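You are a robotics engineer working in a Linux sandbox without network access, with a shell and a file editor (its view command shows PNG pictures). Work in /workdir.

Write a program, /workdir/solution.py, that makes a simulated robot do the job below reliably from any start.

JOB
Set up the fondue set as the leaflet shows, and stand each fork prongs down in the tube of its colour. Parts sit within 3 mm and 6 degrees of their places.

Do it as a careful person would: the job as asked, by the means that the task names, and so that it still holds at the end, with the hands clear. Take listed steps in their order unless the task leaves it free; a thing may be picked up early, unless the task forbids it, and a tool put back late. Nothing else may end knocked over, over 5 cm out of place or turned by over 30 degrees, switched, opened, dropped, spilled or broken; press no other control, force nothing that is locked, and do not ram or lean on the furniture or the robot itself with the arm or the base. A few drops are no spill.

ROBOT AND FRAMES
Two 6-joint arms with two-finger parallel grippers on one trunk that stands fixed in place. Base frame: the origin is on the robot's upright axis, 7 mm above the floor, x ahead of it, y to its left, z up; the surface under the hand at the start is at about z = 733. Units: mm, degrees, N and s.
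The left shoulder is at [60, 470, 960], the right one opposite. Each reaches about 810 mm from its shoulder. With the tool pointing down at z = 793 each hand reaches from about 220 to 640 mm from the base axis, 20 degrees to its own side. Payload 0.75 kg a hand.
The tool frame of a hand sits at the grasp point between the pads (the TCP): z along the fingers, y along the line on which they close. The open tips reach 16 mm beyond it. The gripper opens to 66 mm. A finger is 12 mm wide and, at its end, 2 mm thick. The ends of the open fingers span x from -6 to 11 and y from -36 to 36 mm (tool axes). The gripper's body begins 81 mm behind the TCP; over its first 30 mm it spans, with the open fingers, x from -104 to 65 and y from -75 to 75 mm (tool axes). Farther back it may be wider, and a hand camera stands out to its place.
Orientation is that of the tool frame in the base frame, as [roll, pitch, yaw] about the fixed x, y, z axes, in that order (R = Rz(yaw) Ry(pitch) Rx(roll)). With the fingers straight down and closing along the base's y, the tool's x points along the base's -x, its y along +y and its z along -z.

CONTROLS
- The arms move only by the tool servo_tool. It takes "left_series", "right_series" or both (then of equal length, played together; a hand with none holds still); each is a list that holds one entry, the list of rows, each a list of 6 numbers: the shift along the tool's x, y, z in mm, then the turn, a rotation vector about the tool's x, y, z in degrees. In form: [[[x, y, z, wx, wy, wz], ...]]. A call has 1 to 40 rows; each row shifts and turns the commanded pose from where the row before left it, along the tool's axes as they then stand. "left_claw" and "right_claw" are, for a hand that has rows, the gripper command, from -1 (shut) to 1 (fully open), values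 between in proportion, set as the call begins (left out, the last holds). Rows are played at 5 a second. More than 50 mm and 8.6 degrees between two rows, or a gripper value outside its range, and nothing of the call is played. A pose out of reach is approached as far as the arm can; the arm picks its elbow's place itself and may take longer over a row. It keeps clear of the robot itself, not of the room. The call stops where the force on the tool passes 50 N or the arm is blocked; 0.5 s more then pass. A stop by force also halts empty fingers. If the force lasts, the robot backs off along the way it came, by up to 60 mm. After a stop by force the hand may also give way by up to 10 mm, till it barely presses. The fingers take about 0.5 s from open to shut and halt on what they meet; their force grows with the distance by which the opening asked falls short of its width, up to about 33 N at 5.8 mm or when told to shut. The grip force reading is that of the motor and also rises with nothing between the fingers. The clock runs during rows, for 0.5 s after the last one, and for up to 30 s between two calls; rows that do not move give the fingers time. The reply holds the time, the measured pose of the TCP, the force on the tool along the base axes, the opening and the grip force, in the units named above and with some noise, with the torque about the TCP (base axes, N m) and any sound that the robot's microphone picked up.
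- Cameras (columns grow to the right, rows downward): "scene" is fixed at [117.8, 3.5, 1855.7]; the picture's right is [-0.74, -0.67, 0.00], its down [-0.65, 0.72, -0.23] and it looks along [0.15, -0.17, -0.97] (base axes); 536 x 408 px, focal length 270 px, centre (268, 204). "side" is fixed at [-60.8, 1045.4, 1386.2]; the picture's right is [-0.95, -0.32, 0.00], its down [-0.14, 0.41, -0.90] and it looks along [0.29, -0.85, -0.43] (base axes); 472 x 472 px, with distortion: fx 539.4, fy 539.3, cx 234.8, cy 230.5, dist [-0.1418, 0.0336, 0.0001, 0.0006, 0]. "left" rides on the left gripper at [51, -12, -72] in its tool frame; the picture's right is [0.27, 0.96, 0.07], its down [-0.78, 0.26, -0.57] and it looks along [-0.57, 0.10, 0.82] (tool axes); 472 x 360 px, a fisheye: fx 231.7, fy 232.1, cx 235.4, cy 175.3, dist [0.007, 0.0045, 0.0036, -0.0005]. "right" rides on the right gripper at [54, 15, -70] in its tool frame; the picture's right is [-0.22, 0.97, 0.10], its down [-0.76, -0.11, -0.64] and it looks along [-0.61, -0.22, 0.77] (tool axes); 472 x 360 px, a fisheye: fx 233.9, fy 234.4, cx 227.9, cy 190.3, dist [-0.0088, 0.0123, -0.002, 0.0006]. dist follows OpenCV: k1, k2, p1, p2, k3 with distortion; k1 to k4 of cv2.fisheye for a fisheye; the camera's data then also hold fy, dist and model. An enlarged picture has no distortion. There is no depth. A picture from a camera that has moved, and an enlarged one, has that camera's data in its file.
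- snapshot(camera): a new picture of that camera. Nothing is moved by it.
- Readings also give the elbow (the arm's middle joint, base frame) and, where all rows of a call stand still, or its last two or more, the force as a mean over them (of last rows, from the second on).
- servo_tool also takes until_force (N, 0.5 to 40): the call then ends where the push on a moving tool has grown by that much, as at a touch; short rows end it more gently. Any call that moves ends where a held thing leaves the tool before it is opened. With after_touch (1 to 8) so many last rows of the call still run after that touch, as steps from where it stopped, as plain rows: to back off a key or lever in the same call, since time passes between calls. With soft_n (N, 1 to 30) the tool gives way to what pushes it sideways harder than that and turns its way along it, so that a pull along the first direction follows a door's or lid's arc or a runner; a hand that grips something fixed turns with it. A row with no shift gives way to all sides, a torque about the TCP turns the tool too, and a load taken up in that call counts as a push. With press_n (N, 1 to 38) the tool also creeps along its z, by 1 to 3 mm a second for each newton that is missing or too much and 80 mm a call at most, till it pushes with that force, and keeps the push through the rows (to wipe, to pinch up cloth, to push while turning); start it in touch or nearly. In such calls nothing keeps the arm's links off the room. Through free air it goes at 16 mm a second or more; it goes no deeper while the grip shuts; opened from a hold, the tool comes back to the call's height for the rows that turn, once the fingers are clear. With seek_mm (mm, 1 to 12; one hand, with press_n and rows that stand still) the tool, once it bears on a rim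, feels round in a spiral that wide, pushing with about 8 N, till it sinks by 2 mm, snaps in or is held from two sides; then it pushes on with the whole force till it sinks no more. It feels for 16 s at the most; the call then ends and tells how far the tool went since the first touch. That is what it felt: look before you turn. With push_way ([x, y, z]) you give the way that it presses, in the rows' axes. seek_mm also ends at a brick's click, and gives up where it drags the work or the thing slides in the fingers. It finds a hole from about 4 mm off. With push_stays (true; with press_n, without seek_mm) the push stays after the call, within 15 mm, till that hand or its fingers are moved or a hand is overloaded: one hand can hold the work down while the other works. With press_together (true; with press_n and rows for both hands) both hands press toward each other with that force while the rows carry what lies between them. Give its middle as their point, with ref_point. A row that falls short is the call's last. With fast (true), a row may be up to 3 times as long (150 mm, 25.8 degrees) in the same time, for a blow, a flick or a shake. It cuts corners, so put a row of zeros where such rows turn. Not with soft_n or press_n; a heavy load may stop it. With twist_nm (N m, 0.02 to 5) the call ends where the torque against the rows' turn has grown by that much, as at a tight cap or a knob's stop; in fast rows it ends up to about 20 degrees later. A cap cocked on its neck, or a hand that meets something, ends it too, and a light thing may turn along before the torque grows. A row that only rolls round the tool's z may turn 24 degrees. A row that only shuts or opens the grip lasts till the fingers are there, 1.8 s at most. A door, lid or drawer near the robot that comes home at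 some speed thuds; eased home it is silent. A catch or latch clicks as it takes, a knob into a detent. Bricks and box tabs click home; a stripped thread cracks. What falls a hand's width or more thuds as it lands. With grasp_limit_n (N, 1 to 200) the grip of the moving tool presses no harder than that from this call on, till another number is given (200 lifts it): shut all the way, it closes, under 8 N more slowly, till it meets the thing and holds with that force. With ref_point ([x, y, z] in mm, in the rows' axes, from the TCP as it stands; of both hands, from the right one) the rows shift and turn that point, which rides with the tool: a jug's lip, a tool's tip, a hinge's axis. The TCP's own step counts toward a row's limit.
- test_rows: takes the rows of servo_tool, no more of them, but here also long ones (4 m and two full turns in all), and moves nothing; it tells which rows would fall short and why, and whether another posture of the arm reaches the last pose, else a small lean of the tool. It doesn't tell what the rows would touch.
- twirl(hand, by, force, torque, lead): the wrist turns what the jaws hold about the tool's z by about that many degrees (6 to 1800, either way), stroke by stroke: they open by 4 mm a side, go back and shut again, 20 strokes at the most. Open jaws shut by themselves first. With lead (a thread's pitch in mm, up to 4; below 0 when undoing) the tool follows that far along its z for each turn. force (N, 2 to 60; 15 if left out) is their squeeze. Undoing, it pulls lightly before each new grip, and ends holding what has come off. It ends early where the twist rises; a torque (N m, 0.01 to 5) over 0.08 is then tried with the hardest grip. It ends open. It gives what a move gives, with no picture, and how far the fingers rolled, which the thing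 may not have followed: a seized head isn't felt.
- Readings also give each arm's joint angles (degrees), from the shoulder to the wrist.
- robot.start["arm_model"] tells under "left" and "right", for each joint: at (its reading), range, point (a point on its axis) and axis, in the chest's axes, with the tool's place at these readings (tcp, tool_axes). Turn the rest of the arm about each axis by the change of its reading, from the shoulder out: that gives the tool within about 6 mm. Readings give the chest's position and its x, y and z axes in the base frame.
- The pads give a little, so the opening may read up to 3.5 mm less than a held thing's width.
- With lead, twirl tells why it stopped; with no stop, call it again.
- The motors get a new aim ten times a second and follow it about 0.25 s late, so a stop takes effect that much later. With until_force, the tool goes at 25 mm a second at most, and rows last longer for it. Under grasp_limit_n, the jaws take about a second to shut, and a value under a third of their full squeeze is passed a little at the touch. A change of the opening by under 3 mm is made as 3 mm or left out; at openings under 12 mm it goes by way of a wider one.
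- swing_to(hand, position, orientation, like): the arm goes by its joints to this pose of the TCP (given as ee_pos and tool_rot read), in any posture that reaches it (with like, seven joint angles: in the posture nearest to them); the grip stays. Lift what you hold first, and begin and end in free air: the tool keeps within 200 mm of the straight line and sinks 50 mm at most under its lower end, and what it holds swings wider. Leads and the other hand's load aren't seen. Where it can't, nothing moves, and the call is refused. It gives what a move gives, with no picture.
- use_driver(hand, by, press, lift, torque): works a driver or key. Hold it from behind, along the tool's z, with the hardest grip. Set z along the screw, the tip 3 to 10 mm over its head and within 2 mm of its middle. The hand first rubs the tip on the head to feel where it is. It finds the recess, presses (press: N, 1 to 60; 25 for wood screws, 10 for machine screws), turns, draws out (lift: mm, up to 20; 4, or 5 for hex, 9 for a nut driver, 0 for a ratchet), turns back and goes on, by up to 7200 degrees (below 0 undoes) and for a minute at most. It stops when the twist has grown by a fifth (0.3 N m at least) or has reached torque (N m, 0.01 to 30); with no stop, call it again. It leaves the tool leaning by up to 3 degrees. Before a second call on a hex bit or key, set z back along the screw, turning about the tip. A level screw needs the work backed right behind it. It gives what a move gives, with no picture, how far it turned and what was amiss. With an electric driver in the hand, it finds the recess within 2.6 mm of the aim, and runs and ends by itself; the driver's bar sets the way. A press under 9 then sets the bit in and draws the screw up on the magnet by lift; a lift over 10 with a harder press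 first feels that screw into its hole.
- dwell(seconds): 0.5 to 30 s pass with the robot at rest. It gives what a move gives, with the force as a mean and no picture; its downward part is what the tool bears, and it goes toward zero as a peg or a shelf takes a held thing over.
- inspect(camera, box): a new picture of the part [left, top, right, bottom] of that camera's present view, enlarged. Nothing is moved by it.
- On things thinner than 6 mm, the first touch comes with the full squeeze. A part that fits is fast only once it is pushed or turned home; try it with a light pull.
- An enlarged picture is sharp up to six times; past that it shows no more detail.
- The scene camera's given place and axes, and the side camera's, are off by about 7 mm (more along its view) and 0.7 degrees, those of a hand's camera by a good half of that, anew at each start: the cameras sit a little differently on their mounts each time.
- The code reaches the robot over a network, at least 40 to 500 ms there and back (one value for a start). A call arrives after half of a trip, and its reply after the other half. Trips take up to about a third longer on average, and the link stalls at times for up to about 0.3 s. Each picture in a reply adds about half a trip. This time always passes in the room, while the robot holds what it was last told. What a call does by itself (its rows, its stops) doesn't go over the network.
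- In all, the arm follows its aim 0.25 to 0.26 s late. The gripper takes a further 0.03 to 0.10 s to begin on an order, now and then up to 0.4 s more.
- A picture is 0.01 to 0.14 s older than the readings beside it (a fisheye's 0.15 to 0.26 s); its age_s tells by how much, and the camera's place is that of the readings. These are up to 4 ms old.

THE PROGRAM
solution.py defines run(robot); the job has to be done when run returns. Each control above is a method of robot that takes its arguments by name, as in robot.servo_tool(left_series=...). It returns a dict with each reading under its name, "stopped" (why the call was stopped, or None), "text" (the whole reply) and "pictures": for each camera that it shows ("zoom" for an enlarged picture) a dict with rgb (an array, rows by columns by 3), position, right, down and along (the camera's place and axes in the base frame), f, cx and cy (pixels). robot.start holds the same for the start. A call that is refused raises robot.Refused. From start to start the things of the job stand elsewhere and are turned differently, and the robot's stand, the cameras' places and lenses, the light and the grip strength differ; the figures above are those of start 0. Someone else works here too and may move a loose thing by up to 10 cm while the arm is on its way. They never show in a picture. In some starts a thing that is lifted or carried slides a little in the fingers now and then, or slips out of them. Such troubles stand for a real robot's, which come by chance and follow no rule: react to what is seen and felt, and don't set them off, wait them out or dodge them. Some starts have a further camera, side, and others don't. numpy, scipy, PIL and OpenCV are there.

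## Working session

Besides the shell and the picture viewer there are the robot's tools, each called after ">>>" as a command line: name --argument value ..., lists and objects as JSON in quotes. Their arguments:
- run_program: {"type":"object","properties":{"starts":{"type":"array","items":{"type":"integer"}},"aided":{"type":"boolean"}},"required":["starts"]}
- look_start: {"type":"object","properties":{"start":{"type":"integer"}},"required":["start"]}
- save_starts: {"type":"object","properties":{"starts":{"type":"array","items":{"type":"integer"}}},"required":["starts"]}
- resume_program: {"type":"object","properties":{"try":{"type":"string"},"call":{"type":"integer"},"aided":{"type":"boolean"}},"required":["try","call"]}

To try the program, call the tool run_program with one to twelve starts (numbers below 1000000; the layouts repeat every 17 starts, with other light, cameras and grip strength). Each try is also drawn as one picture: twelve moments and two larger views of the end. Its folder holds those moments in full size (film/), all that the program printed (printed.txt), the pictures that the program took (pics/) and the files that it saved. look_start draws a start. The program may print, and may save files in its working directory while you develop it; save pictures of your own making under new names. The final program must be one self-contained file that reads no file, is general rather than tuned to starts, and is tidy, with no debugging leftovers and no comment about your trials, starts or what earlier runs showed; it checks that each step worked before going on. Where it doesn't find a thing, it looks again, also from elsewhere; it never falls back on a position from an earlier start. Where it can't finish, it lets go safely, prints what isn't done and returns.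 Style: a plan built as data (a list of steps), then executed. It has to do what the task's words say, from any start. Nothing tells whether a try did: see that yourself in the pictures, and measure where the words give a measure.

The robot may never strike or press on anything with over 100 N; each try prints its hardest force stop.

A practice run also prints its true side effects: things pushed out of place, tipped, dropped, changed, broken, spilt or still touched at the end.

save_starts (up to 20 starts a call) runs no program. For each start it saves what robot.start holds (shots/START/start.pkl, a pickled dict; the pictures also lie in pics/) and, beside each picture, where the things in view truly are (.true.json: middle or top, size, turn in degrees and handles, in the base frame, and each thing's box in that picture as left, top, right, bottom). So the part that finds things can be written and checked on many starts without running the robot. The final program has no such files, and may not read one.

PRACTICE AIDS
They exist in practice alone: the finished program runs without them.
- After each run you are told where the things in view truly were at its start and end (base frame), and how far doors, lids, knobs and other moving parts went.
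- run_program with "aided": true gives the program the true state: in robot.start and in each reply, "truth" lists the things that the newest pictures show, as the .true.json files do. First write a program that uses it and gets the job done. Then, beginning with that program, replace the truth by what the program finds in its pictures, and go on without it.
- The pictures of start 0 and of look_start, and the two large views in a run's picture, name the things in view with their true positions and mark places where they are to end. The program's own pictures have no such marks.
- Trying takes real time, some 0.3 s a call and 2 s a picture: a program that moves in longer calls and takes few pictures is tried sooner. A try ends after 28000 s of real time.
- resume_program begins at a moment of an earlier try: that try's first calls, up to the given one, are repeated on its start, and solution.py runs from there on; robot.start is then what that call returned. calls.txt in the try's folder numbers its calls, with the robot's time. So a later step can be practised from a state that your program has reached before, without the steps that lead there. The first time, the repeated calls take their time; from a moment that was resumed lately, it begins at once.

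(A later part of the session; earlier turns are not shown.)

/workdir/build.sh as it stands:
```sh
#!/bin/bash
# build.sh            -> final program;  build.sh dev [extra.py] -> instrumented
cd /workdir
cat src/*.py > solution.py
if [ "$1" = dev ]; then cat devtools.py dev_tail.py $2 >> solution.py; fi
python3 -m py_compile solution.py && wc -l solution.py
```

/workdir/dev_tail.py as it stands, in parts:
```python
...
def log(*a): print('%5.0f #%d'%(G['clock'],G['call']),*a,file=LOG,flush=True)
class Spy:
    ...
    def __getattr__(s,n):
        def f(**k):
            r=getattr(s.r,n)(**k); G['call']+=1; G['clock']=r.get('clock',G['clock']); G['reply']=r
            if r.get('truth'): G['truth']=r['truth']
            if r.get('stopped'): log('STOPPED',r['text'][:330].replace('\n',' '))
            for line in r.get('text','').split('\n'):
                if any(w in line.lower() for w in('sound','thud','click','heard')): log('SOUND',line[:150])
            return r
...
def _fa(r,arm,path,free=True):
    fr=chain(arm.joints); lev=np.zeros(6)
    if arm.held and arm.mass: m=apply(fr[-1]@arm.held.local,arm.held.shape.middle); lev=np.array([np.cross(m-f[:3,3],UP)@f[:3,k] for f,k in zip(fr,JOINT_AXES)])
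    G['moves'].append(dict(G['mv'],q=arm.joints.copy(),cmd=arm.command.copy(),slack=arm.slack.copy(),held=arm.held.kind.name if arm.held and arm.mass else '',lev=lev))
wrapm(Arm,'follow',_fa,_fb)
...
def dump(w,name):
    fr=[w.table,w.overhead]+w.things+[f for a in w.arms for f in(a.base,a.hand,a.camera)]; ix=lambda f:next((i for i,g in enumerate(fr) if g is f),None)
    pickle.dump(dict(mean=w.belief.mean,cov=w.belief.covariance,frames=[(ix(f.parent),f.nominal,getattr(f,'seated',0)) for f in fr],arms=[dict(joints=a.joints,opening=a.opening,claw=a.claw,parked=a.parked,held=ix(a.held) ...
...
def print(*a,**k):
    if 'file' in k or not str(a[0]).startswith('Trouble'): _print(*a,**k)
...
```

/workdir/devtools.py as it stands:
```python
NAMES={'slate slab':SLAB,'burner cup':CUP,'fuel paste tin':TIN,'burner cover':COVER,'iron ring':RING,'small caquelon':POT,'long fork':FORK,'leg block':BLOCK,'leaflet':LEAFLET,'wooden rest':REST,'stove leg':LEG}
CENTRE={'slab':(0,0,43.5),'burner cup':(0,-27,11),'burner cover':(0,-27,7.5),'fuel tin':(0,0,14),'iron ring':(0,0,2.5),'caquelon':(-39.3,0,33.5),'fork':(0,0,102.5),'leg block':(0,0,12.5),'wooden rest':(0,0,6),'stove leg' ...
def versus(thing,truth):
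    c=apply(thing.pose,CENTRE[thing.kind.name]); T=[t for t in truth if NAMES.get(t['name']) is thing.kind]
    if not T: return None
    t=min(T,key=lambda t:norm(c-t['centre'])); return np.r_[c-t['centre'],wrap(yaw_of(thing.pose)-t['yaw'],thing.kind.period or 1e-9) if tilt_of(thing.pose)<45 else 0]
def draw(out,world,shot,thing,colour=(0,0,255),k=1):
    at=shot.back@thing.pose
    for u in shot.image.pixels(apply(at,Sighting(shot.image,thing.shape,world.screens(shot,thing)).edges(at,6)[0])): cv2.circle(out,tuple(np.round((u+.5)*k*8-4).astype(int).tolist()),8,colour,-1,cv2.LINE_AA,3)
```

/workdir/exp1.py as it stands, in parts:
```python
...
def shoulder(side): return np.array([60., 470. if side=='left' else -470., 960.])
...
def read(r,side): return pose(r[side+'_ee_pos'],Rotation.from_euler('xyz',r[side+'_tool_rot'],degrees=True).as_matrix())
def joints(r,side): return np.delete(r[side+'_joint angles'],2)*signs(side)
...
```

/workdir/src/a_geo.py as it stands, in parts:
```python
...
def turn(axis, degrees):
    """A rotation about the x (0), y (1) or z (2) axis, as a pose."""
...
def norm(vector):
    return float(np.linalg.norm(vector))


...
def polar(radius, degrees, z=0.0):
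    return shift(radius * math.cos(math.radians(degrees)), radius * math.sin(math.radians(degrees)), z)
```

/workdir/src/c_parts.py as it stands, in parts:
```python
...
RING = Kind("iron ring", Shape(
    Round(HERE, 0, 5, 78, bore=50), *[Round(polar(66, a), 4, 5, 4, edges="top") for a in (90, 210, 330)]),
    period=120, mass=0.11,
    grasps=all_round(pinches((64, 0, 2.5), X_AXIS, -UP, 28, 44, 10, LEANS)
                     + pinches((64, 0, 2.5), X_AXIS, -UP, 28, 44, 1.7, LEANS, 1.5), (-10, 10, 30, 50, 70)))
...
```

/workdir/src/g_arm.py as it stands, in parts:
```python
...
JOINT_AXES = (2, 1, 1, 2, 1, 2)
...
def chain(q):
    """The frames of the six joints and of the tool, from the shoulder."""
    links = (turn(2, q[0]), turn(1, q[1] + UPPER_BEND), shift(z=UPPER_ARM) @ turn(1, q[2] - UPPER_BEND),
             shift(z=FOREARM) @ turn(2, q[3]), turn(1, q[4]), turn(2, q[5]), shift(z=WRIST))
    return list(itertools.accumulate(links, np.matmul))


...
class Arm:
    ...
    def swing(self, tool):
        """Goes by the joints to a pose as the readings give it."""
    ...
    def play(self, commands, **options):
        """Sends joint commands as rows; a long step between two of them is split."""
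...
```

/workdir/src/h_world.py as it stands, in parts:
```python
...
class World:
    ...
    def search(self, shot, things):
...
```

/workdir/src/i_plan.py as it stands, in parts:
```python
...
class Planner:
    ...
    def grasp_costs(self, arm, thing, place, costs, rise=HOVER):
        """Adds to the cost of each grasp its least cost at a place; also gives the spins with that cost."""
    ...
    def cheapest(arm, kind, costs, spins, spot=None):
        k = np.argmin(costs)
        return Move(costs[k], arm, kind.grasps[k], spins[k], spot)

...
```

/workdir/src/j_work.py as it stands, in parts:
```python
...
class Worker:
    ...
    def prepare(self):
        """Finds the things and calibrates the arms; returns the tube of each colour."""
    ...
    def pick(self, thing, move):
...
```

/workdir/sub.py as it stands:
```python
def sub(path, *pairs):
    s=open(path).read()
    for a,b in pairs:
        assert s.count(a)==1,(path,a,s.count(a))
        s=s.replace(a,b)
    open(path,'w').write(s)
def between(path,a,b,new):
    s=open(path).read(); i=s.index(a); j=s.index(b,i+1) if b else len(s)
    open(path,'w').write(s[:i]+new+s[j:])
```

```bash
cd /workdir && python - <<'E'
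from sub import *
sub('dev_tail.py',("lev=lev))","lev=lev,F=np.r_[G['reply'][arm.side+'_wrist_force'],G['reply'][arm.side+'_moment']],call=G['call']))"),
("log('STOPPED',r['text'][:330].replace('\\n',' '))","log('STOPPED',*[r[s+k] for s in('left','right') if s in r['stopped'] for k in('_wrist_force','_joint angles','_opening')])"))
E
cat > x_force.py <<'E'
def experiment(robot):
    k=Worker(robot); w=k.world; k.prepare(); a=w.arms[1]; D=[]
    own=np.array([g.cost for g in RING.grasps]); c,sp=k.planner.grasp_costs(a,w.ring,w.ring.pose,own); k.pick(w.ring,k.planner.cheapest(a,RING,c,sp))
    def raw(tag,dq,rows):
        q0=a.joints.copy(); c0=a.command.copy(); stop=''
        try: a.play(list(np.linspace(a.command,a.command+dq,rows+1)[1:]))
        except Trouble as e: stop=str(e)[37:44]; a.command=a.joints.copy()
        r=G['reply']; F=np.r_[r['left_wrist_force'],r['left_moment']]; fr=chain(a.joints)
        tau=np.array([(np.cross((fr[-1][:3,3]-f[:3,3])/1000,F[:3])+F[3:])@f[:3,j] for f,j in zip(fr,JOINT_AXES)])
        log('X',tag,'q',a.joints[1:3],'moved',(a.joints-q0)[1:3],'lag',(a.command-a.joints)[1:5],'tau',tau[1:5],'F %.0f'%norm(F[:3]),stop); D.append((tag,a.joints.copy(),a.command.copy(),F,tau,stop))
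    def post(r,z): return a.shoulder@polar(r,-20,z-960)@turn(1,180-35)@turn(2,round(a.joints[5]/90)*90)
    raw('lift',np.array([0,-6,-3,0,0,0]),12)
    for r in (480,560,610,650,680):
        a.swing(post(r,880)); log('X swing',r,G['reply']['stopped'],a.joints)
        raw('down',np.array([0,1.5,0,0,0,0]),3)
        for _ in range(3): raw('up',np.array([0,-2.,0,0,0,0]),3)
        raw('fold',np.array([0,0,3,0,0,0]),4)
        raw('both',np.array([0,-2,3,0,0,0]),5)
        raw('ext',np.array([0,-1,-3,0,0,0]),5)
        raw('fast',np.array([0,-10,18,0,0,0]),5)
    pickle.dump(D,open('force.pkl','wb'))
E
./build.sh dev x_force.py
```

```text
2216 solution.py
```

>>> run_program --starts '[2,8]' --aided true

```text
start 2: the program ran to its end; ended at 159 s after 97 calls; force stops 2, the hardest at 50 N; side effects: fondue ring is still touched; picture: runs/025_start2/film.png
truly, at the start (base frame, mm): slate slab middle [560.0, -86.0, 777.0], turned -77.0 degrees; burner cup middle [345.0, -143.0, 744.0], turned -177.0 degrees; fuel paste tin middle [405.0, -233.0, 747.0], turned -73.0 degrees; burner cover middle [353.0, 48.0, 741.0], turned -29.0 degrees; stove leg middle [435.0, -406.0, 783.0], turned -150.0 degrees; stove leg middle [425.0, -447.0, 783.0], turned -45.0 degrees; stove leg middle [415.0, -487.0, 783.0], turned 27.0 degrees; iron ring middle [544.0, 170.0, 748.0], turned -54.0 degrees; small caquelon middle [642.0, -370.0, 767.0], turned -102.0 degrees; long fork middle [326.0, 221.0, 739.0], turned 84.0 degrees; long fork middle [281.0, 134.0, 739.0], turned 90.0 degrees; long fork middle [374.0, 223.0, 739.0], turned 96.0 degrees; long fork middle [441.0, 231.0, 739.0], turned 79.0 degrees; leg block middle [425.0, -447.0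, 746.0], turned -104.0 degrees; wooden rest middle [541.0, 173.0, 739.0], turned -89.0 degrees
truly, at the end (base frame, mm): slate slab middle [560.0, -86.0, 777.0], turned -77.0 degrees; burner cup middle [345.0, -143.0, 744.0], turned -177.0 degrees; fuel paste tin middle [405.0, -233.0, 747.0], turned -73.0 degrees; burner cover middle [353.0, 48.0, 741.0], turned -29.0 degrees; stove leg middle [435.0, -406.0, 783.0], turned -150.0 degrees; stove leg middle [425.0, -447.0, 783.0], turned -45.0 degrees; stove leg middle [415.0, -487.0, 783.0], turned 27.0 degrees; iron ring middle [611.0, 255.0, 774.0], turned 126.0 degrees; small caquelon middle [642.0, -370.0, 767.0], turned -102.0 degrees; long fork middle [326.0, 221.0, 739.0], turned 84.0 degrees; long fork middle [281.0, 134.0, 739.0], turned 90.0 degrees; long fork middle [374.0, 223.0, 739.0], turned 96.0 degrees; long fork middle [441.0, 231.0, 739.0], turned 79.0 degrees; wooden rest middle [541.0, 173.0, 739.0], turned -89.0 degrees; leaflet middle [829.0, 18.0, 866.0], turned -85.0 degrees; pepper mill middle [878.0, 521.0, 823.0], turned -96.0 degrees

start 8: the program ran to its end; ended at 166 s after 98 calls; force stops 0; side effects: fondue ring is still touched; picture: runs/025_start8/film.png
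truly, at the start (base frame, mm): slate slab middle [553.0, -72.0, 778.0], turned -84.0 degrees; burner cup middle [324.0, -60.0, 746.0], turned -71.0 degrees; fuel paste tin middle [343.0, -275.0, 749.0], turned 35.0 degrees; burner cover middle [381.0, 43.0, 742.0], turned 24.0 degrees; stove leg middle [350.0, -390.0, 784.0], turned -95.0 degrees; stove leg middle [340.0, -431.0, 784.0], turned 130.0 degrees; stove leg middle [329.0, -471.0, 784.0], turned -102.0 degrees; iron ring middle [564.0, 224.0, 749.0], turned 83.0 degrees; small caquelon middle [600.0, -397.0, 768.0], turned -7.0 degrees; long fork middle [276.0, 312.0, 741.0], turned 97.0 degrees; long fork middle [322.0, 255.0, 741.0], turned 93.0 degrees; long fork middle [380.0, 244.0, 741.0], turned 86.0 degrees; long fork middle [433.0, 269.0, 741.0], turned 76.0 degrees; leg block middle [340.0, -431.0, 747.0], turned -105.0 degrees
truly, at the end (base frame, mm): slate slab middle [553.0, -72.0, 778.0], turned -84.0 degrees; burner cup middle [324.0, -60.0, 746.0], turned -71.0 degrees; fuel paste tin middle [343.0, -275.0, 749.0], turned 35.0 degrees; burner cover middle [381.0, 43.0, 742.0], turned 24.0 degrees; stove leg middle [350.0, -390.0, 784.0], turned -95.0 degrees; stove leg middle [340.0, -431.0, 784.0], turned 130.0 degrees; stove leg middle [329.0, -471.0, 784.0], turned -102.0 degrees; iron ring middle [591.0, 270.0, 850.0], turned -74.0 degrees; small caquelon middle [600.0, -397.0, 768.0], turned -7.0 degrees; long fork middle [276.0, 312.0, 741.0], turned 97.0 degrees; long fork middle [322.0, 255.0, 741.0], turned 93.0 degrees; long fork middle [380.0, 244.0, 741.0], turned 86.0 degrees; long fork middle [433.0, 269.0, 741.0], turned 76.0 degrees; wooden rest middle [566.0,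 219.0, 741.0], turned -112.0 degrees; leaflet middle [830.0, -11.0, 868.0], turned -85.0 degrees; pepper mill middle [787.0, 606.0, 825.0], turned -124.0 degrees
```

```bash
cd /workdir && grep -h ' X ' runs/025_start2/log.txt | sed -E 's/.* X //; s/ +/ /g' | cut -c1-150; grep -c ' X ' runs/025_start8/log.txt
```

```text
lift q [36.3 73.7] moved [-6.3 -2.7] lag [-3.3 -1.4 -0. 0. ] tau [ 6.1 2.5 -0.1 -0.2] F 13 
swing 480 None [-26.1 19.2 112.4 36.9 24.5 33.4]
down q [ 19.2 112.8] moved [0. 0.4] lag [-1.6 -0.2 0.1 -0.3] tau [ 1.2 -1.8 0. -1.1] F 10 
up q [ 18.5 112.9] moved [-0.7 0.1] lag [-2.9 -0.2 1. -0.2] tau [ 4. -1.3 -0.1 -1.2] F 17 
up q [ 16.5 112.9] moved [-2. -0.] lag [-2.9 -0.2 0.7 -0.3] tau [ 4.2 -1.6 -0. -1.5] F 19 
up q [ 14.6 112.8] moved [-1.9 -0.1] lag [-3. -0.1 1. -0.4] tau [ 4.4 -0.7 -0. -1.1] F 17 
fold q [ 14.6 115.5] moved [-0. 2.7] lag [-3. 0.2 0.4 -0.2] tau [ 3.6 -2.1 0. -1.9] F 19 
both q [ 12.4 118.6] moved [-2.1 3.1] lag [-2.8 0.1 0.4 -0.2] tau [ 3.1 -2.9 0.1 -1.8] F 20 
ext q [ 11.5 116.6] moved [-0.9 -2. ] lag [-2.9 -0.9 0.5 -0.4] tau [ 6.2 4.6 -0.5 1.1] F 13 
fast q [ 0.8 133.6] moved [-10.7 17. ] lag [-2.2 0.1 0.1 -0.2] tau [ 2.4 -2.7 0. -2. ] F 18 
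swing 560 None [-24.8 28.9 93.2 28. 30.6 -46. ]
down q [30.5 92.9] moved [ 1.6 -0.3] lag [-0.6 -1. -0.1 0.2] tau [ 0.9 2.7 -0.4 1.6] F 8 
up q [30.5 93. ] moved [-0. 0.1] lag [-2.6 -1. -0.2 0. ] tau [ 4.6 1.9 -0.5 -0.3] F 10 
up q [29.2 93. ] moved [-1.3 -0.1] lag [-3.3 -1. 0.6 -0.2] tau [ 7.2 4.2 -0.6 0.4] F 14 
up q [27.2 92.9] moved [-2. -0.] lag [-3.3 -0.9 0.7 -0.3] tau [ 7.2 4.6 -0.6 0.7] F 14 
fold q [27.1 94.8] moved [-0.1 1.9] lag [-3.2 0.1 0.6 -0.4] tau [ 2.8 -3.4 -0.1 -2.7] F 21 
both q [25.1 98.2] moved [-2.1 3.4] lag [-3.2 -0.2 0.1 -0.2] tau [ 2.9 -3.5 -0.1 -2.5] F 22 
ext q [24.1 95.8] moved [-0.9 -2.4] lag [-3.2 -0.9 1.1 -0.2] tau [ 6.9 4.7 -0.6 0.9] F 13 
fast q [ 13.7 112.8] moved [-10.5 17. ] lag [-2.7 0.2 0.8 -0.4] tau [ 2.8 -3. -0. -2.4] F 19 
swing 610 None [ -24.3 37.8 77.6 23.3 36.6 -129.5]
down q [39.4 77.1] moved [ 1.6 -0.5] lag [-0.8 -0.7 -0.1 -0.3] tau [ 2.2 5.1 -0.1 2.9] F 16 
up q [39.3 77. ] moved [-0.1 -0.1] lag [-2.7 -0.6 0.5 -0.2] tau [ 6.2 5.5 -0.4 1.9] F 13 
up q [38.5 76.8] moved [-0.8 -0.1] lag [-3.9 -0.5 0.5 -0.4] tau [ 6.4 2.3 -0.3 -0.1] F 13 
up q [36.4 76.8] moved [-2.1 0. ] lag [-3.8 -0.5 0.4 -0.2] tau [ 5.2 0.8 -0.2 -0.9] F 14 
fold q [36.1 79.5] moved [-0.3 2.7] lag [-3.5 -0.2 0.5 0.1] tau [ 2.6 -3.9 0.1 -3.1] F 24 
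both q [34.1 82.7] moved [-2. 3.1] lag [-3.5 -0.3 -0.2 0.1] tau [ 2.9 -3.9 0.3 -3.1] F 25 
ext q [33.2 80.7] moved [-0.9 -1.9] lag [-3.6 -1.4 0.1 0.1] tau [ 6.9 3.9 -0.3 0.9] F 12 
fast q [22.9 97.4] moved [-10.3 16.6] lag [-3.3 -0. 0.3 -0.1] tau [ 2.5 -3.9 0.1 -2.9] F 22 
swing 650 None [ -24.2 46.2 62. 19.6 42.8 -124.7]
down q [47.8 61.5] moved [ 1.5 -0.5] lag [-0.8 -0.7 0.1 -0.2] tau [ 0.5 2.1 -0. 1.7] F 8 
up q [47.7 61.5] moved [-0.1 -0. ] lag [-2.7 -0.7 0.2 -0.2] tau [ 3.3 -0.2 0. -1.1] F 12 
up q [46.7 61.4] moved [-1. -0.1] lag [-3.7 -0.6 0.4 -0.2] tau [ 4. -1.5 -0.2 -2.4] F 22 
up q [45.2 61.2] moved [-1.5 -0.2] lag [-4.2 -0.4 0. -0.6] tau [ 6.1 1.7 -0.3 -0.6] F 14 
fold q [44.8 63.7] moved [-0.4 2.5] lag [-3.8 0.1 0.3 -0. ] tau [ 3. -3.8 -0. -4.2] F 28 
both q [42.7 67.3] moved [-2.1 3.6] lag [-3.7 -0.5 0.1 0.3] tau [ 2.6 -4.3 0.1 -3.9] F 29 
ext q [41.9 64.8] moved [-0.9 -2.5] lag [-3.9 -1. 0.1 -0.2] tau [ 7. 3.6 -0.5 0.4] F 12 
fast q [31.5 82.1] moved [-10.3 17.3] lag [-3.5 -0.3 -0.4 0. ] tau [ 3.7 -1.9 0.1 -2.5] F 19 
swing 680 None [ -24. 54.4 46.5 17.6 49.6 -121.7]
down q [56.3 45.7] moved [ 1.9 -0.8] lag [-1.1 -0.8 0. -0.1] tau [ 3.8 6.4 -0.3 4.4] F 26 
up q [56.4 45.1] moved [ 0.1 -0.6] lag [-3.1 -0.1 0.3 -0.4] tau [ 1.4 -3.2 0. -3.6] F 26 
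up q [56.3 45.4] moved [-0.1 0.3] lag [-5. -0.4 0.1 -0.1] tau [ 5.1 -1.4 -0.2 -3.6] F 29 
up q [56.4 45.5] moved [0.1 0.1] lag [0. 0. 0. 0.] tau [-1. -2.6 0.2 -2. ] F 13 row 3 (
fold q [56.6 47.6] moved [0.2 2.2] lag [-0.2 0.8 0.3 0. ] tau [-1.3 -3.5 -0.1 -2.8] F 16 
both q [56.1 51.1] moved [-0.4 3.4] lag [-1.8 0.4 0.4 0.3] tau [ 0.1 -5.5 0.1 -4.9] F 32 
ext q [56. 48.7] moved [-0.2 -2.3] lag [-2.6 -0.3 0.2 -0.2] tau [ 7.8 4.6 -0.5 0.8] F 12 
fast q [55.5 53. ] moved [-0.4 4.3] lag [0. 0. 0. 0.] tau [ 4.6 6.6 -0.1 4. ] F 22 row 3 (
46
```

```bash
cd /workdir && grep -h ' X ' runs/025_start8/log.txt | tail -9 | sed -E 's/.* X //; s/ +/ /g; s/tau.*F/F/' | cut -c1-150; cat > picks.py <<'E'
import re,glob,sys
name=sys.argv[1]
for f in sorted(sum([glob.glob('runs/%s*/log.txt'%r) for r in sys.argv[2:]],[])):
    t=open(f).read()
    for seg in re.split(r'(?=#\d+ MOVE )',t)[1:]:
        m=re.match(r'#(\d+) MOVE (.*?) (left|right) cost (\S+) grasp (\d+) (final)?',seg)
        if name not in m[2]: continue
        seg=re.split(r'survey',seg)[0]
        g=re.search(r'grip 0 -> (\S+) (\S+)',seg); sk=re.search(r'sink \[(.*?)\]',seg); q=re.findall(r'travel.*?q \[(.*?)\]',seg)
        after=seg[g.end():] if g else ''
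        print(f[5:8]+'/'+f[14:].split('/')[0],m[1],m[3][0],'F' if m[6] else '-','g',m[5],'q',[tuple(map(int,x.split()[1:3])) for x in q[:2]],'sink',' '.join(sk[1].split()) if sk else '','grip',g and g[1],'tilt',' '.join(re.findall(r'tilt (\S+) true',after)[:4]),'open',' '.join(dict.fromkeys(re.findall(r'open (\S+)',re.split('grip',after)[0])))[:24],'|',(re.search(r'TROUBLE .*?(left the tool|force|$)',seg,re.M) or [''])[0][-24:])
E
python picks.py ring 020 024
```

```text
swing 680 None [ -24. 54.6 46.1 17.6 50. -121.8]
down q [56.2 45.7] moved [ 1.6 -0.5] lag [-1. -0.7 0.2 -0.2] F 22 
up q [56.3 45.4] moved [ 0. -0.3] lag [-3. -0.4 0.1 -0.5] F 14 
up q [55.2 45. ] moved [-1.1 -0.4] lag [-4. 0. 0.2 -0.3] F 35 
up q [53.4 45.4] moved [-1.8 0.4] lag [-4.2 -0.4 0.2 -0.2] F 15 
fold q [53.1 48. ] moved [-0.3 2.6] lag [-3.8 0. 0.1 -0.2] F 36 
both q [51. 51.1] moved [-2. 3.1] lag [-3.8 -0.1 0.1 -0.1] F 35 
ext q [50.1 48.6] moved [-0.9 -2.5] lag [-3.8 -0.6 0.2 -0.6] F 14 
fast q [40.3 65.1] moved [-9.8 16.6] lag [-4. 0.9 0. -0.5] F 28 
020/1 369 l F g 126 q [(52, 63), (52, 48)] sink 0.1 0.3 -0.7 grip 26.7 tilt 0.2 0.4 0.5 0.3 open 26.7 | 
020/1 417 r F g 11 q [(45, 54), (45, 56)] sink -1.2 -1.2 -0.2 grip 25.7 tilt 1.0 0.3 1.3 0.2 open 25.7 | 
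020/4 311 l - g 176 q [(49, 61), (51, 64)] sink 0.3 0.6 -0.4 grip 25.9 tilt 1.1 0.0 0.2 open 25.9 | 
020/4 335 r F g 103 q [(37, 88)] sink 0.4 0.3 -0.3 grip 28.3 tilt  open  | held thing left the tool
020/4 357 r F g 130 q [(36, 91), (39, 67)] sink 0.1 0.3 0.3 grip 25.9 tilt 0.1 0.4 0.8 0.1 open 25.9 | 
020/7 420 l - g 27 q [(51, 65)] sink 1.7 0.3 -0.1 grip 25.9 tilt 0.2 open 25.9 | 6 (left hand): the force
020/7 459 l - g 126 q [(-12, 85)] sink  grip None tilt  open  |  ring isn't where it was
020/7 476 l - g 162 q [(-16, 93)] sink  grip None tilt  open  |  ring isn't where it was
020/7 493 l - g 28 q [(-8, 88)] sink  grip None tilt  open  |  ring isn't where it was
020/7 496 l - g 63 q [(-2, 77)] sink  grip None tilt  open  |  ring isn't where it was
024/0 369 l - g 58 q [(46, 65), (40, 86)] sink 0.4 -0.3 0.5 grip 26.8 tilt 15.0 1.6 0.3 open 26.4 | 
024/0 395 r F g 31 q [(47, 68), (28, 85)] sink 0.9 1.7 -0.1 grip 26.0 tilt 0.5 0.5 0.8 0.2 open 26.0 25.7 | 
024/1 330 l F g 126 q [(51, 66)] sink -0.9 0.2 -0.8 grip 27.1 tilt  open  | held thing left the tool
024/1 352 l F g 171 q [(41, 86), (54, 43)] sink -0.8 0.1 0.3 grip 25.7 tilt 0.1 1.0 1.0 0.3 open 25.7 | 
024/2 443 l F g 63 q [(33, 103)] sink -0.6 0.1 0.7 grip 27.4 tilt  open  | held thing left the tool
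024/2 463 l F g 45 q [(39, 93), (54, 48)] sink -0.4 -0. 0.2 grip 26.7 tilt 1.2 0.7 0.7 1.8 open 26.7 | 3 (left hand): the force
024/2 530 l F g 62 q [(37, 96)] sink -0.2 0.9 0.6 grip 26.7 tilt  open  | held thing left the tool
024/2 553 l F g 99 q [(41, 88), (53, 43)] sink -1.6 -0.4 -1.5 grip 25.7 tilt 12.4 6.2 6.9 6.4 open 25.7 | 2 (left hand): the force
024/2 602 l F g 44 q [(47, 77), (53, 49)] sink -0.9 -0.5 -2.8 grip 28.4 tilt 8.0 1.0 0.5 0.9 open 28.4 | 2 (left hand): the force
024/2 723 l F g 45 q [(47, 75), (54, 47)] sink -0.3 0.8 0.4 grip 27.7 tilt 7.6 1.0 0.4 8.0 open 27.7 | 2 (left hand): the force
024/3 528 l - g 67 q [(36, 87), (45, 76)] sink -1.2 0.7 -1.1 grip 25.6 tilt 0.3 0.4 0.1 open 25.6 | 
024/3 564 r F g 20 q [(46, 71)] sink -0.2 -1. -0.5 grip 25.8 tilt 0.6 open 25.8 | held thing left the tool
024/3 594 l - g 168 q [(49, 67), (44, 81)] sink 0.1 -0.7 -0.8 grip 25.8 tilt 0.6 0.1 0.1 open 25.8 | 
024/3 629 r F g 173 q [(43, 78)] sink -0.6 0.6 0. grip 25.8 tilt 0.9 open 25.8 | held thing left the tool
024/5 412 l F g 108 q [(46, 80), (50, 55)] sink -0.1 -0. 0.3 grip 26.6 tilt 0.3 0.6 1.5 1.3 open 26.6 26.1 25.9 | 
024/6 421 l F g 153 q [(45, 79), (46, 62)] sink 0.2 0. 0.2 grip 25.9 tilt 1.2 0.7 1.1 0.3 open 25.9 | 
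024/7 381 l - g 27 q [(52, 64), (56, 64)] sink -1.5 -0.5 -1.9 grip 25.9 tilt 1.7 1.3 0.1 open 25.9 | 8 (left hand): the force
024/7 423 l - g 25 q [(54, 55), (59, 54)] sink 0.6 0.5 0.2 grip 25.9 tilt 2.9 1.2 0.3 open 25.9 | 2 (left hand): the force
024/7 466 l - g 28 q [(55, 52), (56, 63)] sink -0.6 -0.3 -0.3 grip 25.9 tilt 1.5 0.2 0.2 open 25.9 | 
024/7 496 r F g 55 q [(38, 90), (49, 52)] sink 0.8 -0.9 0.6 grip 25.9 tilt 0.8 0.6 2.3 4.9 open 25.9 | 
024/7 558 r F g 72 q [(49, 51)] sink 1.3 -1. -0.6 grip 28.6 tilt 6.6 open 28.6 |  (right hand): the force
024/8 456 l F g 153 q [(48, 75), (54, 45)] sink -0.4 0.2 -0.4 grip 25.9 tilt 5.0 0.8 0.4 1.7 open 25.9 | 3 (left hand): the force
024/9 301 l - g 25 q [(47, 70), (49, 74)] sink -0.7 1.3 -1.2 grip 25.8 tilt 1.4 0.4 0.2 open 25.6 | 
024/9 326 r F g 67 q [(35, 92), (31, 79)] sink 0.2 -1.1 -0.5 grip 25.8 tilt 0.8 0.5 0.5 0.1 open 25.8 | 
```

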